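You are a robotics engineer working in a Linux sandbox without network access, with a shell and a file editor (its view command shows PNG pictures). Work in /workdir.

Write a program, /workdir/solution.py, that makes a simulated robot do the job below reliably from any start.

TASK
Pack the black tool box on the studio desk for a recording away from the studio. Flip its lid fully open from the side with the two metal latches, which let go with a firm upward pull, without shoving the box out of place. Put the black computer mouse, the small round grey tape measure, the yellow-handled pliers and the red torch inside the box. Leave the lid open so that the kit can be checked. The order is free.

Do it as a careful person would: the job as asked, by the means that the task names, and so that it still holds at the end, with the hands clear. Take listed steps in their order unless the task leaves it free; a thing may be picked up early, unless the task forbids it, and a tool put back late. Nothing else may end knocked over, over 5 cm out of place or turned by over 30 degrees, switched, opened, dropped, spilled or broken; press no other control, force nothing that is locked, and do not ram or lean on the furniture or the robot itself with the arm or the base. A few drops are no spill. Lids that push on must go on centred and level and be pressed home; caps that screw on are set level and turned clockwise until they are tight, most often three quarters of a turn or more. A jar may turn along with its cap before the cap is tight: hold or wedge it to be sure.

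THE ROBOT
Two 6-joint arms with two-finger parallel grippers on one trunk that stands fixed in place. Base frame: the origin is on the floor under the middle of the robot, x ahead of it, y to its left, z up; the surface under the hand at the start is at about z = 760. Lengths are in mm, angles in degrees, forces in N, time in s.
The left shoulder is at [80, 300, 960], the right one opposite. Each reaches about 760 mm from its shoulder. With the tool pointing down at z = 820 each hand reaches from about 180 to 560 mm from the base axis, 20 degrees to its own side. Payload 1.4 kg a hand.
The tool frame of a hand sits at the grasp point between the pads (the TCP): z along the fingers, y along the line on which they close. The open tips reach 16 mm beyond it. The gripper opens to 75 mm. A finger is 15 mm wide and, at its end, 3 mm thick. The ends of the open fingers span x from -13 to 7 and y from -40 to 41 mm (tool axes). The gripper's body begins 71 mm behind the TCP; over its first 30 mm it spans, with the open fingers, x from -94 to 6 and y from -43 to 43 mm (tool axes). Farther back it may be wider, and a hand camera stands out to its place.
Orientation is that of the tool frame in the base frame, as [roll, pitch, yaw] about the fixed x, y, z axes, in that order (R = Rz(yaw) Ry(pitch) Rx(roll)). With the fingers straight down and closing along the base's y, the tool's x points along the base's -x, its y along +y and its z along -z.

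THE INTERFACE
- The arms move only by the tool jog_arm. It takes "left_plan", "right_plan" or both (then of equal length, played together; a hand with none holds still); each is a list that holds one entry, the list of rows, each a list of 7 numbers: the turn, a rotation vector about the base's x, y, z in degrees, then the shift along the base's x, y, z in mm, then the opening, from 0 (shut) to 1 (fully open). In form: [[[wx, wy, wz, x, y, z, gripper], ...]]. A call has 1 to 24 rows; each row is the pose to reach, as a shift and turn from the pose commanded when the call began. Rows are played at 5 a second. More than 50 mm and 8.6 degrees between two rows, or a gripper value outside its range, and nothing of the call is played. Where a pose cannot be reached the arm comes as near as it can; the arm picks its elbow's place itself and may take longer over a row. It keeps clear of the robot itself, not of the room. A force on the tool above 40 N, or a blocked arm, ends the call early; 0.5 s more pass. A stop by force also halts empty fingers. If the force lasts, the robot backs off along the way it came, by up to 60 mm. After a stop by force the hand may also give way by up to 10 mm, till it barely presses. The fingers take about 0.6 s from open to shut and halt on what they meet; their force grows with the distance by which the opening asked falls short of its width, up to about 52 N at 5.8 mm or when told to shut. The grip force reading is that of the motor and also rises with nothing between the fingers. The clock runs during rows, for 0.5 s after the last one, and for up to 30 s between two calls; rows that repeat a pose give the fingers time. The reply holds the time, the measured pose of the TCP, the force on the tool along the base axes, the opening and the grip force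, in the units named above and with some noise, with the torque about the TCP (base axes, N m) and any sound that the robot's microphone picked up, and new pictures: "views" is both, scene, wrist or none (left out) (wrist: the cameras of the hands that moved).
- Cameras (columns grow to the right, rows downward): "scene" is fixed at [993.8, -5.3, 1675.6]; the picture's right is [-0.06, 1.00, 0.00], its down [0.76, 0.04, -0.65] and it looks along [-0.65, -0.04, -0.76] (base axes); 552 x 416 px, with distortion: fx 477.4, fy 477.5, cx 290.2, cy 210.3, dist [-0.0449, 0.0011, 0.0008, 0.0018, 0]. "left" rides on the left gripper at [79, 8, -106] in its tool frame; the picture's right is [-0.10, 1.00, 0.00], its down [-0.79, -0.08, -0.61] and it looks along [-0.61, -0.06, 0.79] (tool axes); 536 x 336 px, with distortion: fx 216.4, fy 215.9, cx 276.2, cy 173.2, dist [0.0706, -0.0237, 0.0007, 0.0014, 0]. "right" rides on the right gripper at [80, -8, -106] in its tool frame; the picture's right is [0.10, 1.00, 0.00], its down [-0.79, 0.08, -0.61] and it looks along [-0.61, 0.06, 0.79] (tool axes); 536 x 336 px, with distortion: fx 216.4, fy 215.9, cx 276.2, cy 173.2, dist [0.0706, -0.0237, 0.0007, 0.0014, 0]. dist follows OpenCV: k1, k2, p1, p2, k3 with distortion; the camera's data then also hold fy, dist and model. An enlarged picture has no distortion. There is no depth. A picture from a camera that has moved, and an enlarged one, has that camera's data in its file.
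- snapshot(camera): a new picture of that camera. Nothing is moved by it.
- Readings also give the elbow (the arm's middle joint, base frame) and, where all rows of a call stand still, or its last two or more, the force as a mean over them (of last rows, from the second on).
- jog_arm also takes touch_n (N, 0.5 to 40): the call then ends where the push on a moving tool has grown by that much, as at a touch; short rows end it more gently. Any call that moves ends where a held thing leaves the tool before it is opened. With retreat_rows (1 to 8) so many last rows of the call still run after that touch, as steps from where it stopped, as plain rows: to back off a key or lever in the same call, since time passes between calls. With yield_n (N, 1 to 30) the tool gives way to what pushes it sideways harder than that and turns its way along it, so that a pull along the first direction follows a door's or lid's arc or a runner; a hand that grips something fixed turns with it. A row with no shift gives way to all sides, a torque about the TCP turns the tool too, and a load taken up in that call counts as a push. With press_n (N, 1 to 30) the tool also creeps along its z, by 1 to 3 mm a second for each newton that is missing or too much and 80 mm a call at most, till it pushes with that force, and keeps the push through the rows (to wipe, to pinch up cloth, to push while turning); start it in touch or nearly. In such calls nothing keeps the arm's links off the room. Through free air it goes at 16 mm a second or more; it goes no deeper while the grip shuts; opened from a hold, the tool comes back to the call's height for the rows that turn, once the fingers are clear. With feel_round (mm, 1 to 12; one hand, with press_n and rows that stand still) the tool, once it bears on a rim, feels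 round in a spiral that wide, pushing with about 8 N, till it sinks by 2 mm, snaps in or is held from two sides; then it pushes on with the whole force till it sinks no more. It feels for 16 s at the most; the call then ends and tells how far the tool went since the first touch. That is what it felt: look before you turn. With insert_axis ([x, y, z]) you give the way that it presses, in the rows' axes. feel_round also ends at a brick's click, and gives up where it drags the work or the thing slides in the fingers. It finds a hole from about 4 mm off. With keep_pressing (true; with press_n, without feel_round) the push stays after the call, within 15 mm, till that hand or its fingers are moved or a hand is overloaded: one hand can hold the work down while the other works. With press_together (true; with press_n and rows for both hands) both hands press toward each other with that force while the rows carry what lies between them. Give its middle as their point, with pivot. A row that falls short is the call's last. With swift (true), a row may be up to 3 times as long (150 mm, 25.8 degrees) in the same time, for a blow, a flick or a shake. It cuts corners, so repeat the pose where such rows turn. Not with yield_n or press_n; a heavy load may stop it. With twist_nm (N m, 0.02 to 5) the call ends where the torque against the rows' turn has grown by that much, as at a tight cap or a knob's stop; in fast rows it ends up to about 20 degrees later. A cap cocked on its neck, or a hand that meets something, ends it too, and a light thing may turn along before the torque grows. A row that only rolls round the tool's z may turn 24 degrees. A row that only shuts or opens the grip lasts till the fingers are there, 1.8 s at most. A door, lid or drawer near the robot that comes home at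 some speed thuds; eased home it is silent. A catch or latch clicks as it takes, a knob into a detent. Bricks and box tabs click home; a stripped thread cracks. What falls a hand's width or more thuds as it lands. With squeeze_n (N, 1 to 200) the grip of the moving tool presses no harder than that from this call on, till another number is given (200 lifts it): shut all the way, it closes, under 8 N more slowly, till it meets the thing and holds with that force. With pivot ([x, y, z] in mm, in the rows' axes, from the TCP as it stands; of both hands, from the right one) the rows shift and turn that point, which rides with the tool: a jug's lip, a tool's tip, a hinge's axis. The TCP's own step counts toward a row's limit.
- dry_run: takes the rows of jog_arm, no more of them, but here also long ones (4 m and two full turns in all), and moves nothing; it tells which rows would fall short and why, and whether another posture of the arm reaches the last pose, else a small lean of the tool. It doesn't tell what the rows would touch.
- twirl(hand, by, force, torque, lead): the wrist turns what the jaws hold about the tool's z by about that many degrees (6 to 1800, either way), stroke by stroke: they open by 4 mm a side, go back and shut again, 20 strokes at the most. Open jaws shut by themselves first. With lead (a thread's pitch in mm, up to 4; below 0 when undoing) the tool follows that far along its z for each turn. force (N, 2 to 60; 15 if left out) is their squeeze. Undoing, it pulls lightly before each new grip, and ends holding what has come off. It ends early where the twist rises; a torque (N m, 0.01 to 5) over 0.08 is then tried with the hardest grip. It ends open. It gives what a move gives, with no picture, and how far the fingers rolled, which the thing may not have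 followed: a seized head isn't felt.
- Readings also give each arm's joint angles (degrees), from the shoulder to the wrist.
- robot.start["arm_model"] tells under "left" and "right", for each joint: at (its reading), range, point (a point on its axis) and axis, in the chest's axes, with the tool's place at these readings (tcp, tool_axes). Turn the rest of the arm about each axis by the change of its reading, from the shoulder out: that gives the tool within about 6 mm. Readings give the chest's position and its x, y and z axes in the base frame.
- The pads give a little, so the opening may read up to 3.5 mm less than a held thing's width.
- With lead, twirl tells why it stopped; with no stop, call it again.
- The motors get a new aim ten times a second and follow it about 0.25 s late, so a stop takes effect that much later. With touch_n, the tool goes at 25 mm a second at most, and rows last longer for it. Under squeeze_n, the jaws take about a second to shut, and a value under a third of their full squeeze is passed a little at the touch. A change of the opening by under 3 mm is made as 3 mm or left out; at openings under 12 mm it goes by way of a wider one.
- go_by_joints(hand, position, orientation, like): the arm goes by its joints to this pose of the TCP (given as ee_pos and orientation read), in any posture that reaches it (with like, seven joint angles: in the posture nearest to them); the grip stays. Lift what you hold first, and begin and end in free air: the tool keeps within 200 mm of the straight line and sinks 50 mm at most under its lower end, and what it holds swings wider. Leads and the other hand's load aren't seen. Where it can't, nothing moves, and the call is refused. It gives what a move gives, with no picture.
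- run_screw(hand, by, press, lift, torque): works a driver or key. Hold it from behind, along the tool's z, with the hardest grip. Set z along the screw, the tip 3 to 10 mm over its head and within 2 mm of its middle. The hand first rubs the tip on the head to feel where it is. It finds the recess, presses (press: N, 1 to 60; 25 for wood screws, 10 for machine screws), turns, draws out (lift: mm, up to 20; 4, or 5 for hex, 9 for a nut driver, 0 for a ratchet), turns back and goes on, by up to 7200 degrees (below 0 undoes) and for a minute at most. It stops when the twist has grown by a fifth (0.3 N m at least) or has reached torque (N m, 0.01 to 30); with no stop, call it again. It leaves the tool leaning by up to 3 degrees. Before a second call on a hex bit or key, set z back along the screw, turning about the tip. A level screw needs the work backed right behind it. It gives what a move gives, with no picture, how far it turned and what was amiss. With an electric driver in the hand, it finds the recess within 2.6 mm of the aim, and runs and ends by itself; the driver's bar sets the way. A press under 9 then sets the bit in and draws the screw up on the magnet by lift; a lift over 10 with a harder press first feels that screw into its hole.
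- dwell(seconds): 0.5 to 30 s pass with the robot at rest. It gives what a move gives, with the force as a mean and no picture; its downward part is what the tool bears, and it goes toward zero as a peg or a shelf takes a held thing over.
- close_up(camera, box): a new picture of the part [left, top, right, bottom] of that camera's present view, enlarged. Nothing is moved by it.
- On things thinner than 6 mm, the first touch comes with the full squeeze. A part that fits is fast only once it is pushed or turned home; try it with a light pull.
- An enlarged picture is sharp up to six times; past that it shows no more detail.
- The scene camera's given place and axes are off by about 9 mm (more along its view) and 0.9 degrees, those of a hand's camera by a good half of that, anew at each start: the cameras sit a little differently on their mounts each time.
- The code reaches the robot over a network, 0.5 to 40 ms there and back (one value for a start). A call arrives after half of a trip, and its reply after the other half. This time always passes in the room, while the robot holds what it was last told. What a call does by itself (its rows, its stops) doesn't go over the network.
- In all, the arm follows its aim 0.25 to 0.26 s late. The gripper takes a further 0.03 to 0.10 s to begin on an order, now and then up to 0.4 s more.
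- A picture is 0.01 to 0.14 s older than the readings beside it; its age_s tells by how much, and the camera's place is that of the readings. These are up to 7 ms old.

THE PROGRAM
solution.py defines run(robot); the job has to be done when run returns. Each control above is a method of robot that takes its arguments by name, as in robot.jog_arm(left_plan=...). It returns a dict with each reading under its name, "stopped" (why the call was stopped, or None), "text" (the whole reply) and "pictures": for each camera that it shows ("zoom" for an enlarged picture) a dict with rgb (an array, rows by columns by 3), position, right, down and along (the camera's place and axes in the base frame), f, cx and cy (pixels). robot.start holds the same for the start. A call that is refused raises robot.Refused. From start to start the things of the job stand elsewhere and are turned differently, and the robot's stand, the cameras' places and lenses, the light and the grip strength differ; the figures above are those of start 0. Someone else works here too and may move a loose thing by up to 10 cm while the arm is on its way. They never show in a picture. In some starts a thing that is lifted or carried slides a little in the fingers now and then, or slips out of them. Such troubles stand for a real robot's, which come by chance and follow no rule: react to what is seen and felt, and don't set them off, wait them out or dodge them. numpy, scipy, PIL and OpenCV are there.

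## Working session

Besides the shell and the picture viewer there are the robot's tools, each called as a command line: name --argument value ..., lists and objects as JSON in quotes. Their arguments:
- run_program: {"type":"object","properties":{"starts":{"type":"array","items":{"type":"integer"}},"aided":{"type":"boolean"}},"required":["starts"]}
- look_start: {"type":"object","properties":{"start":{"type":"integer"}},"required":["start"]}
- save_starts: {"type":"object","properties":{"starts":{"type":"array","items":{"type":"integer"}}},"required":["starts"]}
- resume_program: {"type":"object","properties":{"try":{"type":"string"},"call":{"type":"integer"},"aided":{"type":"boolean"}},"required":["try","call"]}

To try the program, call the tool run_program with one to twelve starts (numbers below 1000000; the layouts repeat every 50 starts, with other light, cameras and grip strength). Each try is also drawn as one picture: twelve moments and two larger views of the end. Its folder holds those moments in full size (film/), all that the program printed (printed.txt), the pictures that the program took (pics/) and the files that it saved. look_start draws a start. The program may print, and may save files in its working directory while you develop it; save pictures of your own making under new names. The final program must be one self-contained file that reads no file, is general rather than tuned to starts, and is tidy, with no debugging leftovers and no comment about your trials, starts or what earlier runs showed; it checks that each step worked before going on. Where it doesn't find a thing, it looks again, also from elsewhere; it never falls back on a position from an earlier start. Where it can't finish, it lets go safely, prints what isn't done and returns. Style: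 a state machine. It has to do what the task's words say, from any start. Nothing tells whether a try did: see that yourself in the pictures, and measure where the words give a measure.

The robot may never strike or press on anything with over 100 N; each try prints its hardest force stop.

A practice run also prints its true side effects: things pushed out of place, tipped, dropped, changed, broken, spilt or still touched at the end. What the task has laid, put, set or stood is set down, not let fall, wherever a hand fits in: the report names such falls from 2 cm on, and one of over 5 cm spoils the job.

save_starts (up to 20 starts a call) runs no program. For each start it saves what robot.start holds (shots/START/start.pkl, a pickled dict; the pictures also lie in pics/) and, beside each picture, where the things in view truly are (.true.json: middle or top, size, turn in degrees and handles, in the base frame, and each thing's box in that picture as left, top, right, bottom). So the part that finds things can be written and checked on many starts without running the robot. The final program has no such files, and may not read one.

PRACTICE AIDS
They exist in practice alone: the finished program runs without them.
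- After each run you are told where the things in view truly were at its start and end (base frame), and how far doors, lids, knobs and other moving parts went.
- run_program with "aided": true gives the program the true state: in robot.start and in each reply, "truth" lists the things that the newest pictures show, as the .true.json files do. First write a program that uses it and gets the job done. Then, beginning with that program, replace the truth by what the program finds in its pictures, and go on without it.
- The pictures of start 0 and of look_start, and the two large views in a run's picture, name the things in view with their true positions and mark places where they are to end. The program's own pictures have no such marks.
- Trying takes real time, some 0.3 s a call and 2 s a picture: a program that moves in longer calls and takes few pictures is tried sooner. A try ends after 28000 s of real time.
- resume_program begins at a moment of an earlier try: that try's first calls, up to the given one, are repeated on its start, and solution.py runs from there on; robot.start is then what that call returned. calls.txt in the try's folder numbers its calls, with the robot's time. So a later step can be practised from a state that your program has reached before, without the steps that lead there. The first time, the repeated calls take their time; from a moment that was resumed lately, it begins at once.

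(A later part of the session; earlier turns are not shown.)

run_program --starts '[15,65,19,38,23,32,34,33]' --aided true

```text
start 15: the program ran to its end; ended at 51 s after 33 calls; force stops 1, the hardest at 40 N; side effects: tool box lid is still touched; picture: runs/024_start15/film.png
truly, at the start (base frame, mm): tool box lid middle [551.0, 112.0, 927.0], turned to -0.0 degrees (shut 0.0, open 105.0); computer mouse middle [526.0, -243.0, 779.0], turned 44.0 degrees; tool box middle [550.0, 112.0, 821.0], turned 82.0 degrees; tape measure middle [339.0, 140.0, 793.0], turned -33.0 degrees; pliers middle [336.0, -309.0, 768.0], turned 32.0 degrees; torch middle [276.0, -26.0, 782.0], turned 100.0 degrees; tumbler middle [540.0, -410.0, 806.0], turned -90.0 degrees; mug middle [570.0, -530.0, 807.0], turned -30.0 degrees; notepad middle [430.0, 530.0, 764.0], turned -90.0 degrees; controller undo key middle [720.0, -286.0, 794.0], slid to -0.0 (shut 0.0, open 3.0); controller bounce key middle [720.0, -320.0, 794.0], slid to -0.0 (shut 0.0, open 3.0); controller stop key middle [720.0, -252.0, 794.0], slid to -0.0 (shut 0.0, open 3.0); controller play key middle [720.0, -218.0, 794.0], slid to -0.0 (shut 0.0, open 3.0); controller record key middle [720.0, -184.0, 794.0], slid to -0.0 (shut 0.0, open 3.0); controller arm key middle [720.0, -150.0, 794.0], slid to -0.0 (shut 0.0, open 3.0); transport controller middle [760.0, -270.0, 775.0], turned -90.0 degrees
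truly, at the end (base frame, mm): tool box lid middle [562.0, 121.0, 927.0], turned to -0.0 degrees (shut 0.0, open 105.0); computer mouse middle [526.0, -243.0, 779.0], turned 44.0 degrees; tool box middle [561.0, 121.0, 822.0], turned 84.0 degrees; tape measure middle [339.0, 140.0, 793.0], turned -33.0 degrees; pliers middle [336.0, -309.0, 768.0], turned 32.0 degrees; torch middle [276.0, -26.0, 782.0], turned 100.0 degrees; interface speaker pair key middle [802.0, 137.0, 814.0], slid to -0.0 (shut 0.0, open 3.0); interface mute key middle [799.0, 172.0, 814.0], slid to -0.0 (shut 0.0, open 3.0); interface monitor knob middle [844.0, 55.0, 821.0], turned to 67.5 degrees (shut 0.0, open 270.0); audio interface middle [840.0, 100.0, 785.0], turned -85.0 degrees; controller arm key middle [720.0, -150.0, 794.0], slid to -0.0 (shut 0.0, open 3.0); lid middle [640.0, 490.0, 970.0], turned -90.0 degrees; controller record key middle [720.0, -184.0, 794.0], slid to -0.0 (shut 0.0, open 3.0); water bottle middle [640.0, 490.0, 866.0], turned -90.0 degrees; controller play key middle [720.0, -218.0, 794.0], slid to -0.0 (shut 0.0, open 3.0); notepad middle [430.0, 530.0, 764.0], turned -90.0 degrees
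truly, parts that move: tool box lid turns from 0 (shut) to 105 (open) degrees: -0 at the start, -0 to 0.1 on the way, -0 at the end; controller undo key slides from 0 (shut) to 3 (open) mm: -0 at the start, -0 to -0 on the way, -0 at the end; controller bounce key slides from 0 (shut) to 3 (open) mm: -0 at the start, -0 to -0 on the way, -0 at the end; controller stop key slides from 0 (shut) to 3 (open) mm: -0 at the start, -0 to -0 on the way, -0 at the end; controller play key slides from 0 (shut) to 3 (open) mm: -0 at the start, -0 to -0 on the way, -0 at the end; controller record key slides from 0 (shut) to 3 (open) mm: -0 at the start, -0 to -0 on the way, -0 at the end; controller arm key slides from 0 (shut) to 3 (open) mm: -0 at the start, -0 to -0 on the way, -0 at the end; interface speaker pair key slides from 0 (shut) to 3 (open) mm: -0 at the start, -0 to -0 on the way, -0 at the end
w 22.2 15:0/0 16:0/0 17:-1/0 18:2/2 19:4/4 lid 0.1 rise 8
  call 33 STOP stopped in row 3 (right hand): the force on the tool passed its limit at 40 N (the readings are from after the stop); the commanded pose is now the measured one
tap [-14.3  -3.7  13.8 -76.3] (-30, -30) (-0.0, 0.0, 0.0)

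start 65: the program ran to its end; ended at 45 s after 31 calls; force stops 0; side effects: tool box lid is still touched; picture: runs/024_start65/film.png
truly, at the start (base frame, mm): tool box lid middle [551.0, 112.0, 927.0], turned to -0.0 degrees (shut 0.0, open 105.0); computer mouse middle [526.0, -243.0, 779.0], turned 44.0 degrees; tool box middle [550.0, 112.0, 821.0], turned 82.0 degrees; tape measure middle [339.0, 140.0, 793.0], turned -33.0 degrees; pliers middle [336.0, -309.0, 768.0], turned 32.0 degrees; torch middle [276.0, -26.0, 782.0], turned 100.0 degrees; tumbler middle [540.0, -410.0, 806.0], turned -90.0 degrees; mug middle [570.0, -530.0, 807.0], turned -30.0 degrees; notepad middle [430.0, 530.0, 764.0], turned -90.0 degrees; controller undo key middle [720.0, -286.0, 794.0], slid to -0.0 (shut 0.0, open 3.0); controller bounce key middle [720.0, -320.0, 794.0], slid to -0.0 (shut 0.0, open 3.0); controller stop key middle [720.0, -252.0, 794.0], slid to -0.0 (shut 0.0, open 3.0); controller play key middle [720.0, -218.0, 794.0], slid to -0.0 (shut 0.0, open 3.0); controller record key middle [720.0, -184.0, 794.0], slid to -0.0 (shut 0.0, open 3.0); controller arm key middle [720.0, -150.0, 794.0], slid to -0.0 (shut 0.0, open 3.0); transport controller middle [760.0, -270.0, 775.0], turned -90.0 degrees
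truly, at the end (base frame, mm): tool box lid middle [562.0, 111.0, 949.0], turned to 9.3 degrees (shut 0.0, open 105.0); computer mouse middle [526.0, -243.0, 779.0], turned 44.0 degrees; tool box middle [563.0, 111.0, 827.0], turned 83.0 degrees; tape measure middle [339.0, 140.0, 793.0], turned -33.0 degrees; pliers middle [336.0, -309.0, 768.0], turned 32.0 degrees; torch middle [276.0, -26.0, 782.0], turned 100.0 degrees; controller arm key middle [720.0, -150.0, 794.0], slid to -0.0 (shut 0.0, open 3.0); controller record key middle [720.0, -184.0, 794.0], slid to -0.0 (shut 0.0, open 3.0); water bottle middle [640.0, 490.0, 866.0], turned -90.0 degrees; controller play key middle [720.0, -218.0, 794.0], slid to -0.0 (shut 0.0, open 3.0); notepad middle [430.0, 530.0, 764.0], turned -90.0 degrees; controller stop key middle [720.0, -252.0, 794.0], slid to -0.0 (shut 0.0, open 3.0)
truly, parts that move: tool box lid turns from 0 (shut) to 105 (open) degrees: -0 at the start, -0 to 9.3 on the way, 9.3 at the end; controller undo key slides from 0 (shut) to 3 (open) mm: -0 at the start, -0 to -0 on the way, -0 at the end; controller bounce key slides from 0 (shut) to 3 (open) mm: -0 at the start, -0 to -0 on the way, -0 at the end; controller stop key slides from 0 (shut) to 3 (open) mm: -0 at the start, -0 to -0 on the way, -0 at the end; controller play key slides from 0 (shut) to 3 (open) mm: -0 at the start, -0 to -0 on the way, -0 at the end; controller record key slides from 0 (shut) to 3 (open) mm: -0 at the start, -0 to -0 on the way, -0 at the end; controller arm key slides from 0 (shut) to 3 (open) mm: -0 at the start, -0 to -0 on the way, -0 at the end; interface monitor knob turns from 0 (shut) to 270 (open) degrees: 67.5 at the start, 67.5 to 67.5 on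 the way, 67.5 at the end
w 22.1 15:0/0 16:1/0 17:3/1 18:4/2 19:10/11 lid 0.1 rise 16
tap [-24.1  -3.7  14.  -81.2] (47, 23, 0, -20) (9.3, 10.0, 33.0)

start 19: the program ran to its end; ended at 54 s after 35 calls; force stops 1, the hardest at 40 N; side effects: tool box lid is still touched; picture: runs/024_start19/film.png
truly, at the start (base frame, mm): tool box lid middle [533.0, 90.0, 927.0], turned to -0.0 degrees (shut 0.0, open 105.0); computer mouse middle [493.0, -207.0, 779.0], turned -112.0 degrees; tool box middle [532.0, 90.0, 821.0], turned 79.0 degrees; tape measure middle [294.0, 130.0, 793.0], turned 146.0 degrees; pliers middle [318.0, -342.0, 768.0], turned -142.0 degrees; torch middle [266.0, -181.0, 782.0], turned 49.0 degrees; tumbler middle [490.0, -460.0, 806.0], turned -90.0 degrees; notepad middle [380.0, 480.0, 764.0], turned -90.0 degrees; controller stop key middle [670.0, -302.0, 794.0], slid to -0.0 (shut 0.0, open 3.0); controller play key middle [670.0, -268.0, 794.0], slid to -0.0 (shut 0.0, open 3.0); controller undo key middle [670.0, -336.0, 794.0], slid to -0.0 (shut 0.0, open 3.0); controller record key middle [670.0, -234.0, 794.0], slid to -0.0 (shut 0.0, open 3.0); controller bounce key middle [670.0, -370.0, 794.0], slid to -0.0 (shut 0.0, open 3.0); controller arm key middle [670.0, -200.0, 794.0], slid to -0.0 (shut 0.0, open 3.0); mug middle [520.0, -580.0, 807.0], turned -30.0 degrees; water bottle middle [590.0, 440.0, 866.0], turned -90.0 degrees
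truly, at the end (base frame, mm): tool box lid middle [541.0, 100.0, 927.0], turned to -0.0 degrees (shut 0.0, open 105.0); computer mouse middle [493.0, -207.0, 779.0], turned -112.0 degrees; tool box middle [540.0, 100.0, 822.0], turned 80.0 degrees; tape measure middle [294.0, 130.0, 793.0], turned 146.0 degrees; pliers middle [318.0, -342.0, 768.0], turned -142.0 degrees; interface mute key middle [749.0, 122.0, 814.0], slid to -0.0 (shut 0.0, open 3.0); interface speaker pair key middle [752.0, 87.0, 814.0], slid to -0.0 (shut 0.0, open 3.0); interface monitor knob middle [794.0, 5.0, 821.0], turned to 67.5 degrees (shut 0.0, open 270.0); audio interface middle [790.0, 50.0, 785.0], turned -85.0 degrees; lid middle [590.0, 440.0, 970.0], turned -90.0 degrees; water bottle middle [590.0, 440.0, 866.0], turned -90.0 degrees; controller arm key middle [670.0, -200.0, 794.0], slid to -0.0 (shut 0.0, open 3.0); notepad middle [380.0, 480.0, 764.0], turned -90.0 degrees; controller record key middle [670.0, -234.0, 794.0], slid to -0.0 (shut 0.0, open 3.0); controller play key middle [670.0, -268.0, 794.0], slid to -0.0 (shut 0.0, open 3.0)
truly, parts that move: tool box lid turns from 0 (shut) to 105 (open) degrees: -0 at the start, -0 to 0.1 on the way, -0 at the end; controller stop key slides from 0 (shut) to 3 (open) mm: -0 at the start, -0 to -0 on the way, -0 at the end; controller play key slides from 0 (shut) to 3 (open) mm: -0 at the start, -0 to -0 on the way, -0 at the end; controller undo key slides from 0 (shut) to 3 (open) mm: -0 at the start, -0 to -0 on the way, -0 at the end; controller record key slides from 0 (shut) to 3 (open) mm: -0 at the start, -0 to -0 on the way, -0 at the end; controller bounce key slides from 0 (shut) to 3 (open) mm: -0 at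 the start, -0 to -0 on the way, -0 at the end; controller arm key slides from 0 (shut) to 3 (open) mm: -0 at the start, -0 to -0 on the way, -0 at the end; interface mute key slides from 0 (shut) to 3 (open) mm: -0 at the start, -0 to -0 on the way, -0 at the end
w 22.1 16:0/0 17:0/0 18:1/0 19:4/0 20:7/5 lid 0.1 rise 10
  call 35 STOP stopped in row 3 (right hand): the force on the tool passed its limit at 40 N (the readings are from after the stop); the commanded pose is now the measured one
tap [ -6.6  20.6  14.4 -68.4] (-50, -30) (-0.0, 0.0, 0.0)

start 38: the program ran to its end; ended at 52 s after 34 calls; force stops 0; side effects: tool box lid is still touched; picture: runs/024_start38/film.png
truly, at the start (base frame, mm): tool box lid middle [548.0, 138.0, 927.0], turned to -0.0 degrees (shut 0.0, open 105.0); computer mouse middle [546.0, -276.0, 779.0], turned -21.0 degrees; tool box middle [547.0, 138.0, 821.0], turned 89.0 degrees; tape measure middle [382.0, 187.0, 793.0], turned 111.0 degrees; pliers middle [366.0, -267.0, 768.0], turned -29.0 degrees; torch middle [343.0, 46.0, 782.0], turned 134.0 degrees; tumbler middle [590.0, -410.0, 806.0], turned -90.0 degrees; notepad middle [480.0, 530.0, 764.0], turned -90.0 degrees; mug middle [620.0, -530.0, 807.0], turned -30.0 degrees; controller undo key middle [770.0, -286.0, 794.0], slid to -0.0 (shut 0.0, open 3.0); controller bounce key middle [770.0, -320.0, 794.0], slid to -0.0 (shut 0.0, open 3.0); controller stop key middle [770.0, -252.0, 794.0], slid to -0.0 (shut 0.0, open 3.0); controller play key middle [770.0, -218.0, 794.0], slid to -0.0 (shut 0.0, open 3.0); controller record key middle [770.0, -184.0, 794.0], slid to -0.0 (shut 0.0, open 3.0); controller arm key middle [770.0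, -150.0, 794.0], slid to -0.0 (shut 0.0, open 3.0); transport controller middle [810.0, -270.0, 775.0], turned -90.0 degrees
truly, at the end (base frame, mm): tool box lid middle [566.0, 141.0, 955.0], turned to 13.7 degrees (shut 0.0, open 105.0); computer mouse middle [546.0, -276.0, 779.0], turned -21.0 degrees; tool box middle [573.0, 141.0, 825.0], turned 91.0 degrees; tape measure middle [382.0, 187.0, 793.0], turned 111.0 degrees; pliers middle [366.0, -267.0, 768.0], turned -29.0 degrees; torch middle [343.0, 46.0, 782.0], turned 134.0 degrees; interface monitor knob middle [894.0, 55.0, 821.0], turned to 67.5 degrees (shut 0.0, open 270.0); audio interface middle [890.0, 100.0, 785.0], turned -85.0 degrees; controller arm key middle [770.0, -150.0, 794.0], slid to -0.0 (shut 0.0, open 3.0); notepad middle [480.0, 530.0, 764.0], turned -90.0 degrees; controller record key middle [770.0, -184.0, 794.0], slid to -0.0 (shut 0.0, open 3.0)
truly, parts that move: tool box lid turns from 0 (shut) to 105 (open) degrees: -0 at the start, -0 to 13.7 on the way, 13.7 at the end; controller undo key slides from 0 (shut) to 3 (open) mm: -0 at the start, -0 to -0 on the way, -0 at the end; controller bounce key slides from 0 (shut) to 3 (open) mm: -0 at the start, -0 to -0 on the way, -0 at the end; controller stop key slides from 0 (shut) to 3 (open) mm: -0 at the start, -0 to -0 on the way, -0 at the end; controller play key slides from 0 (shut) to 3 (open) mm: -0 at the start, -0 to -0 on the way, -0 at the end; controller record key slides from 0 (shut) to 3 (open) mm: -0 at the start, -0 to -0 on the way, -0 at the end; controller arm key slides from 0 (shut) to 3 (open) mm: -0 at the start, -0 to -0 on the way, -0 at the end; interface monitor knob turns from 0 (shut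) to 270 (open) degrees: 67.5 at the start, 67.5 to 67.5 on the way, 67.5 at the end
w 22.1 16:0/0 17:-1/0 18:0/0 19:3/8 20:13/19 lid 0.1 rise 21
tap [ 0.9  0.5 13.2 70.1] (-30, -30) (13.7, 7.0, 49.0)

start 23: the program ran to its end; ended at 53 s after 35 calls; force stops 0; side effects: tool box lid is still touched; picture: runs/024_start23/film.png
truly, at the start (base frame, mm): tool box lid middle [556.0, 164.0, 927.0], turned to -0.0 degrees (shut 0.0, open 105.0); computer mouse middle [645.0, -273.0, 779.0], turned 152.0 degrees; tool box middle [555.0, 164.0, 821.0], turned 87.0 degrees; tape measure middle [356.0, 277.0, 793.0], turned 52.0 degrees; pliers middle [416.0, -280.0, 768.0], turned 29.0 degrees; torch middle [332.0, 35.0, 782.0], turned 131.0 degrees; tumbler middle [590.0, -410.0, 806.0], turned -90.0 degrees; notepad middle [480.0, 530.0, 764.0], turned -90.0 degrees; mug middle [620.0, -530.0, 807.0], turned -30.0 degrees; controller undo key middle [770.0, -286.0, 794.0], slid to -0.0 (shut 0.0, open 3.0); controller bounce key middle [770.0, -320.0, 794.0], slid to -0.0 (shut 0.0, open 3.0); controller stop key middle [770.0, -252.0, 794.0], slid to -0.0 (shut 0.0, open 3.0); controller play key middle [770.0, -218.0, 794.0], slid to -0.0 (shut 0.0, open 3.0); controller record key middle [770.0, -184.0, 794.0], slid to -0.0 (shut 0.0, open 3.0); controller arm key middle [770.0, -150.0, 794.0], slid to -0.0 (shut 0.0, open 3.0); transport controller middle [810.0, -270.0, 775.0], turned -90.0 degrees
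truly, at the end (base frame, mm): tool box lid middle [568.0, 164.0, 954.0], turned to 14.3 degrees (shut 0.0, open 105.0); computer mouse middle [645.0, -273.0, 779.0], turned 152.0 degrees; tool box middle [578.0, 164.0, 823.0], turned 89.0 degrees; tape measure middle [356.0, 277.0, 793.0], turned 52.0 degrees; pliers middle [416.0, -280.0, 768.0], turned 29.0 degrees; torch middle [332.0, 35.0, 782.0], turned 131.0 degrees; water bottle middle [690.0, 490.0, 866.0], turned -90.0 degrees; notepad middle [480.0, 530.0, 764.0], turned -90.0 degrees; controller arm key middle [770.0, -150.0, 794.0], slid to -0.0 (shut 0.0, open 3.0)
truly, parts that move: tool box lid turns from 0 (shut) to 105 (open) degrees: -0 at the start, -0 to 14.3 on the way, 14.3 at the end; controller undo key slides from 0 (shut) to 3 (open) mm: -0 at the start, -0 to -0 on the way, -0 at the end; controller bounce key slides from 0 (shut) to 3 (open) mm: -0 at the start, -0 to -0 on the way, -0 at the end; controller stop key slides from 0 (shut) to 3 (open) mm: -0 at the start, -0 to -0 on the way, -0 at the end; controller play key slides from 0 (shut) to 3 (open) mm: -0 at the start, -0 to -0 on the way, -0 at the end; controller record key slides from 0 (shut) to 3 (open) mm: -0 at the start, -0 to -0 on the way, -0 at the end; controller arm key slides from 0 (shut) to 3 (open) mm: -0 at the start, -0 to -0 on the way, -0 at the end; interface monitor knob turns from 0 (shut) to 270 (open) degrees: 67.5 at the start, 67.5 to 67.5 on the way, 67.5 at the end
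w 22.2 16:0/0 17:0/0 18:0/0 19:2/1 20:7/6 lid 0.1 rise 11
tap [ 1.3  0.3 13.  69.9] (-30, -30) (14.3, 3.0, 52.0)

start 32: the program ran to its end; ended at 49 s after 31 calls; force stops 0; side effects: tool box lid is still touched; picture: runs/024_start32/film.png
truly, at the start (base frame, mm): tool box lid middle [560.0, 54.0, 927.0], turned to -0.0 degrees (shut 0.0, open 105.0); computer mouse middle [463.0, -303.0, 779.0], turned 115.0 degrees; tool box middle [559.0, 54.0, 821.0], turned 89.0 degrees; tape measure middle [342.0, 257.0, 793.0], turned -29.0 degrees; pliers middle [272.0, -299.0, 768.0], turned 155.0 degrees; torch middle [321.0, 3.0, 782.0], turned 32.0 degrees; tumbler middle [490.0, -460.0, 806.0], turned -90.0 degrees; notepad middle [380.0, 480.0, 764.0], turned -90.0 degrees; controller stop key middle [670.0, -302.0, 794.0], slid to -0.0 (shut 0.0, open 3.0); controller play key middle [670.0, -268.0, 794.0], slid to -0.0 (shut 0.0, open 3.0); controller undo key middle [670.0, -336.0, 794.0], slid to -0.0 (shut 0.0, open 3.0); controller record key middle [670.0, -234.0, 794.0], slid to -0.0 (shut 0.0, open 3.0); controller bounce key middle [670.0, -370.0, 794.0], slid to -0.0 (shut 0.0, open 3.0); controller arm key middle [670.0, -200.0, 794.0], slid to -0.0 (shut 0.0, open 3.0); mug middle [520.0, -580.0, 807.0], turned -30.0 degrees; water bottle middle [590.0, 440.0, 866.0], turned -90.0 degrees
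truly, at the end (base frame, mm): tool box lid middle [577.0, 57.0, 952.0], turned to 14.1 degrees (shut 0.0, open 105.0); computer mouse middle [463.0, -303.0, 779.0], turned 115.0 degrees; tool box middle [589.0, 57.0, 822.0], turned 90.0 degrees; tape measure middle [342.0, 257.0, 793.0], turned -29.0 degrees; pliers middle [272.0, -299.0, 768.0], turned 155.0 degrees; torch middle [321.0, 3.0, 782.0], turned 32.0 degrees; interface speaker pair key middle [752.0, 87.0, 814.0], slid to -0.0 (shut 0.0, open 3.0); interface mute key middle [749.0, 122.0, 814.0], slid to -0.0 (shut 0.0, open 3.0); interface monitor knob middle [794.0, 5.0, 821.0], turned to 67.5 degrees (shut 0.0, open 270.0); audio interface middle [790.0, 50.0, 785.0], turned -85.0 degrees; controller arm key middle [670.0, -200.0, 794.0], slid to -0.0 (shut 0.0, open 3.0); controller record key middle [670.0, -234.0, 794.0], slid to -0.0 (shut 0.0, open 3.0); lid middle [590.0, 440.0, 970.0], turned -90.0 degrees; controller play key middle [670.0, -268.0, 794.0], slid to -0.0 (shut 0.0, open 3.0); water bottle middle [590.0, 440.0, 866.0], turned -90.0 degrees; controller stop key middle [670.0, -302.0, 794.0], slid to -0.0 (shut 0.0, open 3.0)
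truly, parts that move: tool box lid turns from 0 (shut) to 105 (open) degrees: -0 at the start, -0 to 14.1 on the way, 14.1 at the end; controller stop key slides from 0 (shut) to 3 (open) mm: -0 at the start, -0 to -0 on the way, -0 at the end; controller play key slides from 0 (shut) to 3 (open) mm: -0 at the start, -0 to -0 on the way, -0 at the end; controller undo key slides from 0 (shut) to 3 (open) mm: -0 at the start, -0 to -0 on the way, -0 at the end; controller record key slides from 0 (shut) to 3 (open) mm: -0 at the start, -0 to -0 on the way, -0 at the end; controller bounce key slides from 0 (shut) to 3 (open) mm: -0 at the start, -0 to -0 on the way, -0 at the end; controller arm key slides from 0 (shut) to 3 (open) mm: -0 at the start, -0 to -0 on the way, -0 at the end; interface speaker pair key slides from 0 (shut) to 3 (open) mm: -0 at the start, -0 to -0 on the way, -0 at the end
w 22.2 14:0/0 15:0/0 16:0/0 17:2/1 18:6/5 lid 0.1 rise 11
tap [  1.7  -0.6  12.  -71.4] (-30, -30) (14.1, 0.0, 51.0)

start 34: the program ran to its end; ended at 50 s after 34 calls; force stops 1, the hardest at 40 N; side effects: tool box lid is still touched; picture: runs/024_start34/film.png
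truly, at the start (base frame, mm): tool box lid middle [547.0, 180.0, 927.0], turned to -0.0 degrees (shut 0.0, open 105.0); computer mouse middle [499.0, -287.0, 779.0], turned 32.0 degrees; tool box middle [546.0, 180.0, 821.0], turned 94.0 degrees; tape measure middle [355.0, 128.0, 793.0], turned -44.0 degrees; pliers middle [477.0, -147.0, 768.0], turned 2.0 degrees; torch middle [313.0, -81.0, 782.0], turned 106.0 degrees; tumbler middle [540.0, -410.0, 806.0], turned -90.0 degrees; notepad middle [430.0, 530.0, 764.0], turned -90.0 degrees; mug middle [570.0, -530.0, 807.0], turned -30.0 degrees; controller undo key middle [720.0, -286.0, 794.0], slid to -0.0 (shut 0.0, open 3.0); controller bounce key middle [720.0, -320.0, 794.0], slid to -0.0 (shut 0.0, open 3.0); controller stop key middle [720.0, -252.0, 794.0], slid to -0.0 (shut 0.0, open 3.0); controller play key middle [720.0, -218.0, 794.0], slid to -0.0 (shut 0.0, open 3.0); controller record key middle [720.0, -184.0, 794.0], slid to -0.0 (shut 0.0, open 3.0); controller arm key middle [720.0, -150.0, 794.0], slid to -0.0 (shut 0.0, open 3.0); transport controller middle [760.0, -270.0, 775.0], turned -90.0 degrees
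truly, at the end (base frame, mm): tool box lid middle [551.0, 186.0, 927.0], turned to -0.0 degrees (shut 0.0, open 105.0); computer mouse middle [499.0, -287.0, 779.0], turned 32.0 degrees; tool box middle [550.0, 186.0, 822.0], turned 96.0 degrees; tape measure middle [355.0, 128.0, 793.0], turned -44.0 degrees; pliers middle [477.0, -147.0, 768.0], turned 2.0 degrees; torch middle [313.0, -81.0, 782.0], turned 106.0 degrees; interface mute key middle [799.0, 172.0, 814.0], slid to -0.0 (shut 0.0, open 3.0); interface speaker pair key middle [802.0, 137.0, 814.0], slid to -0.0 (shut 0.0, open 3.0); lid middle [640.0, 490.0, 970.0], turned -90.0 degrees; water bottle middle [640.0, 490.0, 866.0], turned -90.0 degrees; audio interface middle [840.0, 100.0, 785.0], turned -85.0 degrees; interface monitor knob middle [844.0, 55.0, 821.0], turned to 67.5 degrees (shut 0.0, open 270.0); notepad middle [430.0, 530.0, 764.0], turned -90.0 degrees; controller arm key middle [720.0, -150.0, 794.0], slid to -0.0 (shut 0.0, open 3.0); controller record key middle [720.0, -184.0, 794.0], slid to -0.0 (shut 0.0, open 3.0)
truly, parts that move: tool box lid turns from 0 (shut) to 105 (open) degrees: -0 at the start, -0 to 0.1 on the way, -0 at the end; controller undo key slides from 0 (shut) to 3 (open) mm: -0 at the start, -0 to -0 on the way, -0 at the end; controller bounce key slides from 0 (shut) to 3 (open) mm: -0 at the start, -0 to -0 on the way, -0 at the end; controller stop key slides from 0 (shut) to 3 (open) mm: -0 at the start, -0 to -0 on the way, -0 at the end; controller play key slides from 0 (shut) to 3 (open) mm: -0 at the start, -0 to -0 on the way, -0 at the end; controller record key slides from 0 (shut) to 3 (open) mm: -0 at the start, -0 to -0 on the way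, -0 at the end; controller arm key slides from 0 (shut) to 3 (open) mm: -0 at the start, -0 to -0 on the way, -0 at the end; interface mute key slides from 0 (shut) to 3 (open) mm: -0 at the start, -0 to -0 on the way, -0 at the end
w 22.1 16:1/1 17:1/1 18:2/3 19:2/3 20:5/6 lid 0.1 rise 11
  call 34 STOP stopped in row 3 (right hand): the force on the tool passed its limit at 40 N (the readings are from after the stop); the commanded pose is now the measured one
tap [ 2.  -1.1 13.3 70.4] (-30, -30) (-0.0, 0.0, 0.0)

start 33: the program ran to its end; ended at 49 s after 35 calls; force stops 0; side effects: tool box lid is still touched; picture: runs/024_start33/film.png
truly, at the start (base frame, mm): tool box lid middle [502.0, 179.0, 927.0], turned to -0.0 degrees (shut 0.0, open 105.0); computer mouse middle [574.0, -139.0, 779.0], turned 64.0 degrees; tool box middle [501.0, 179.0, 821.0], turned 97.0 degrees; tape measure middle [282.0, 283.0, 793.0], turned -22.0 degrees; pliers middle [300.0, -241.0, 768.0], turned 161.0 degrees; torch middle [288.0, 29.0, 782.0], turned -87.0 degrees; tumbler middle [540.0, -360.0, 806.0], turned -90.0 degrees; mug middle [570.0, -480.0, 807.0], turned -30.0 degrees; controller bounce key middle [720.0, -270.0, 794.0], slid to -0.0 (shut 0.0, open 3.0); controller undo key middle [720.0, -236.0, 794.0], slid to -0.0 (shut 0.0, open 3.0); controller stop key middle [720.0, -202.0, 794.0], slid to -0.0 (shut 0.0, open 3.0); notepad middle [430.0, 580.0, 764.0], turned -90.0 degrees; controller play key middle [720.0, -168.0, 794.0], slid to -0.0 (shut 0.0, open 3.0); controller record key middle [720.0, -134.0, 794.0], slid to -0.0 (shut 0.0, open 3.0); controller level fader middle [765.0, -335.0, 798.0], slid to 35.0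 (shut 0.0, open 70.0); transport controller middle [760.0, -220.0, 775.0], turned -90.0 degrees
truly, at the end (base frame, mm): tool box lid middle [515.0, 179.0, 953.0], turned to 9.9 degrees (shut 0.0, open 105.0); computer mouse middle [574.0, -139.0, 779.0], turned 64.0 degrees; tool box middle [512.0, 179.0, 830.0], turned 98.0 degrees; tape measure middle [282.0, 283.0, 793.0], turned -22.0 degrees; pliers middle [300.0, -241.0, 768.0], turned 161.0 degrees; torch middle [288.0, 29.0, 782.0], turned -87.0 degrees; audio interface middle [840.0, 150.0, 785.0], turned -85.0 degrees; water bottle middle [640.0, 540.0, 866.0], turned -90.0 degrees; controller arm key middle [720.0, -100.0, 794.0], slid to -0.0 (shut 0.0, open 3.0); controller record key middle [720.0, -134.0, 794.0], slid to -0.0 (shut 0.0, open 3.0)
truly, parts that move: tool box lid turns from 0 (shut) to 105 (open) degrees: -0 at the start, -0 to 9.9 on the way, 9.9 at the end; controller bounce key slides from 0 (shut) to 3 (open) mm: -0 at the start, -0 to -0 on the way, -0 at the end; controller undo key slides from 0 (shut) to 3 (open) mm: -0 at the start, -0 to -0 on the way, -0 at the end; controller stop key slides from 0 (shut) to 3 (open) mm: -0 at the start, -0 to -0 on the way, -0 at the end; controller play key slides from 0 (shut) to 3 (open) mm: -0 at the start, -0 to -0 on the way, -0 at the end; controller record key slides from 0 (shut) to 3 (open) mm: -0 at the start, -0 to -0 on the way, -0 at the end; controller level fader slides from 0 (shut) to 70 (open) mm: 35 at the start, 35 to 35 on the way, 35 at the end; controller arm key slides from 0 (shut) to 3 (open) mm: -0 at the start, -0 to -0 on the way, -0 at the end
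w 21.8 19:0/0 20:0/0 21:0/0 22:0/0 23:6/5 lid 0.2 rise 12
tap [ -1.4  10.9  17.3 -67.1] (0, -30) (9.9, 16.0, 35.0)
```

```bash
cd /workdir; ls; ls dev; wc -l dev/*.py
```

```text
dev
pics
runs
shots
solution.py
start0
view
boxP.pkl
build.sh
common.py
data.py
fake.py
feas.py
feas2.py
kin.py
lib0.py
mkstate.py
mont.py
ov_arm.py
p1_kin.py
p2_eye.py
p2b_cal.py
p2c_find.py
p3_arm.py
p4_box.py
p6_job.py
probe_bot.py
probe_latch.py
sfm.py
state.py
t1.py
t10.py
t11.py
t12.py
t13.py
t14.py
t15.py
t16.py
t17.py
t18.py
t19.py
t2.py
t20.py
t21.py
t22.py
t23.py
t24.py
t25.py
t3.py
t4.py
t5.py
t6.py
t7.py
t8.py
t9.py
tail_lid.py
tail_log.py
tail_res.py
x1.py
x2.py
x3.py
x4.py
x5.py
x6.py
     5 dev/common.py
    30 dev/data.py
    22 dev/fake.py
    43 dev/feas.py
    65 dev/feas2.py
    17 dev/kin.py
    76 dev/lib0.py
    14 dev/mkstate.py
    18 dev/mont.py
    22 dev/ov_arm.py
   269 dev/p1_kin.py
   130 dev/p2_eye.py
    98 dev/p2b_cal.py
   125 dev/p2c_find.py
   147 dev/p3_arm.py
   151 dev/p4_box.py
   137 dev/p6_job.py
    51 dev/probe_bot.py
    40 dev/probe_latch.py
    76 dev/sfm.py
     2 dev/state.py
    18 dev/t1.py
    45 dev/t10.py
    11 dev/t11.py
    13 dev/t12.py
    49 dev/t13.py
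    14 dev/t14.py
    18 dev/t15.py
    13 dev/t16.py
    24 dev/t17.py
    20 dev/t18.py
    12 dev/t19.py
    22 dev/t2.py
    16 dev/t20.py
    18 dev/t21.py
    16 dev/t22.py
    18 dev/t23.py
     9 dev/t24.py
    16 dev/t25.py
    58 dev/t3.py
    17 dev/t4.py
    35 dev/t5.py
    17 dev/t6.py
    18 dev/t7.py
    12 dev/t8.py
    19 dev/t9.py
    19 dev/tail_lid.py
    25 dev/tail_log.py
    13 dev/tail_res.py
    19 dev/x1.py
    21 dev/x2.py
    24 dev/x3.py
    32 dev/x4.py
    27 dev/x5.py
    43 dev/x6.py
  2289 total
```

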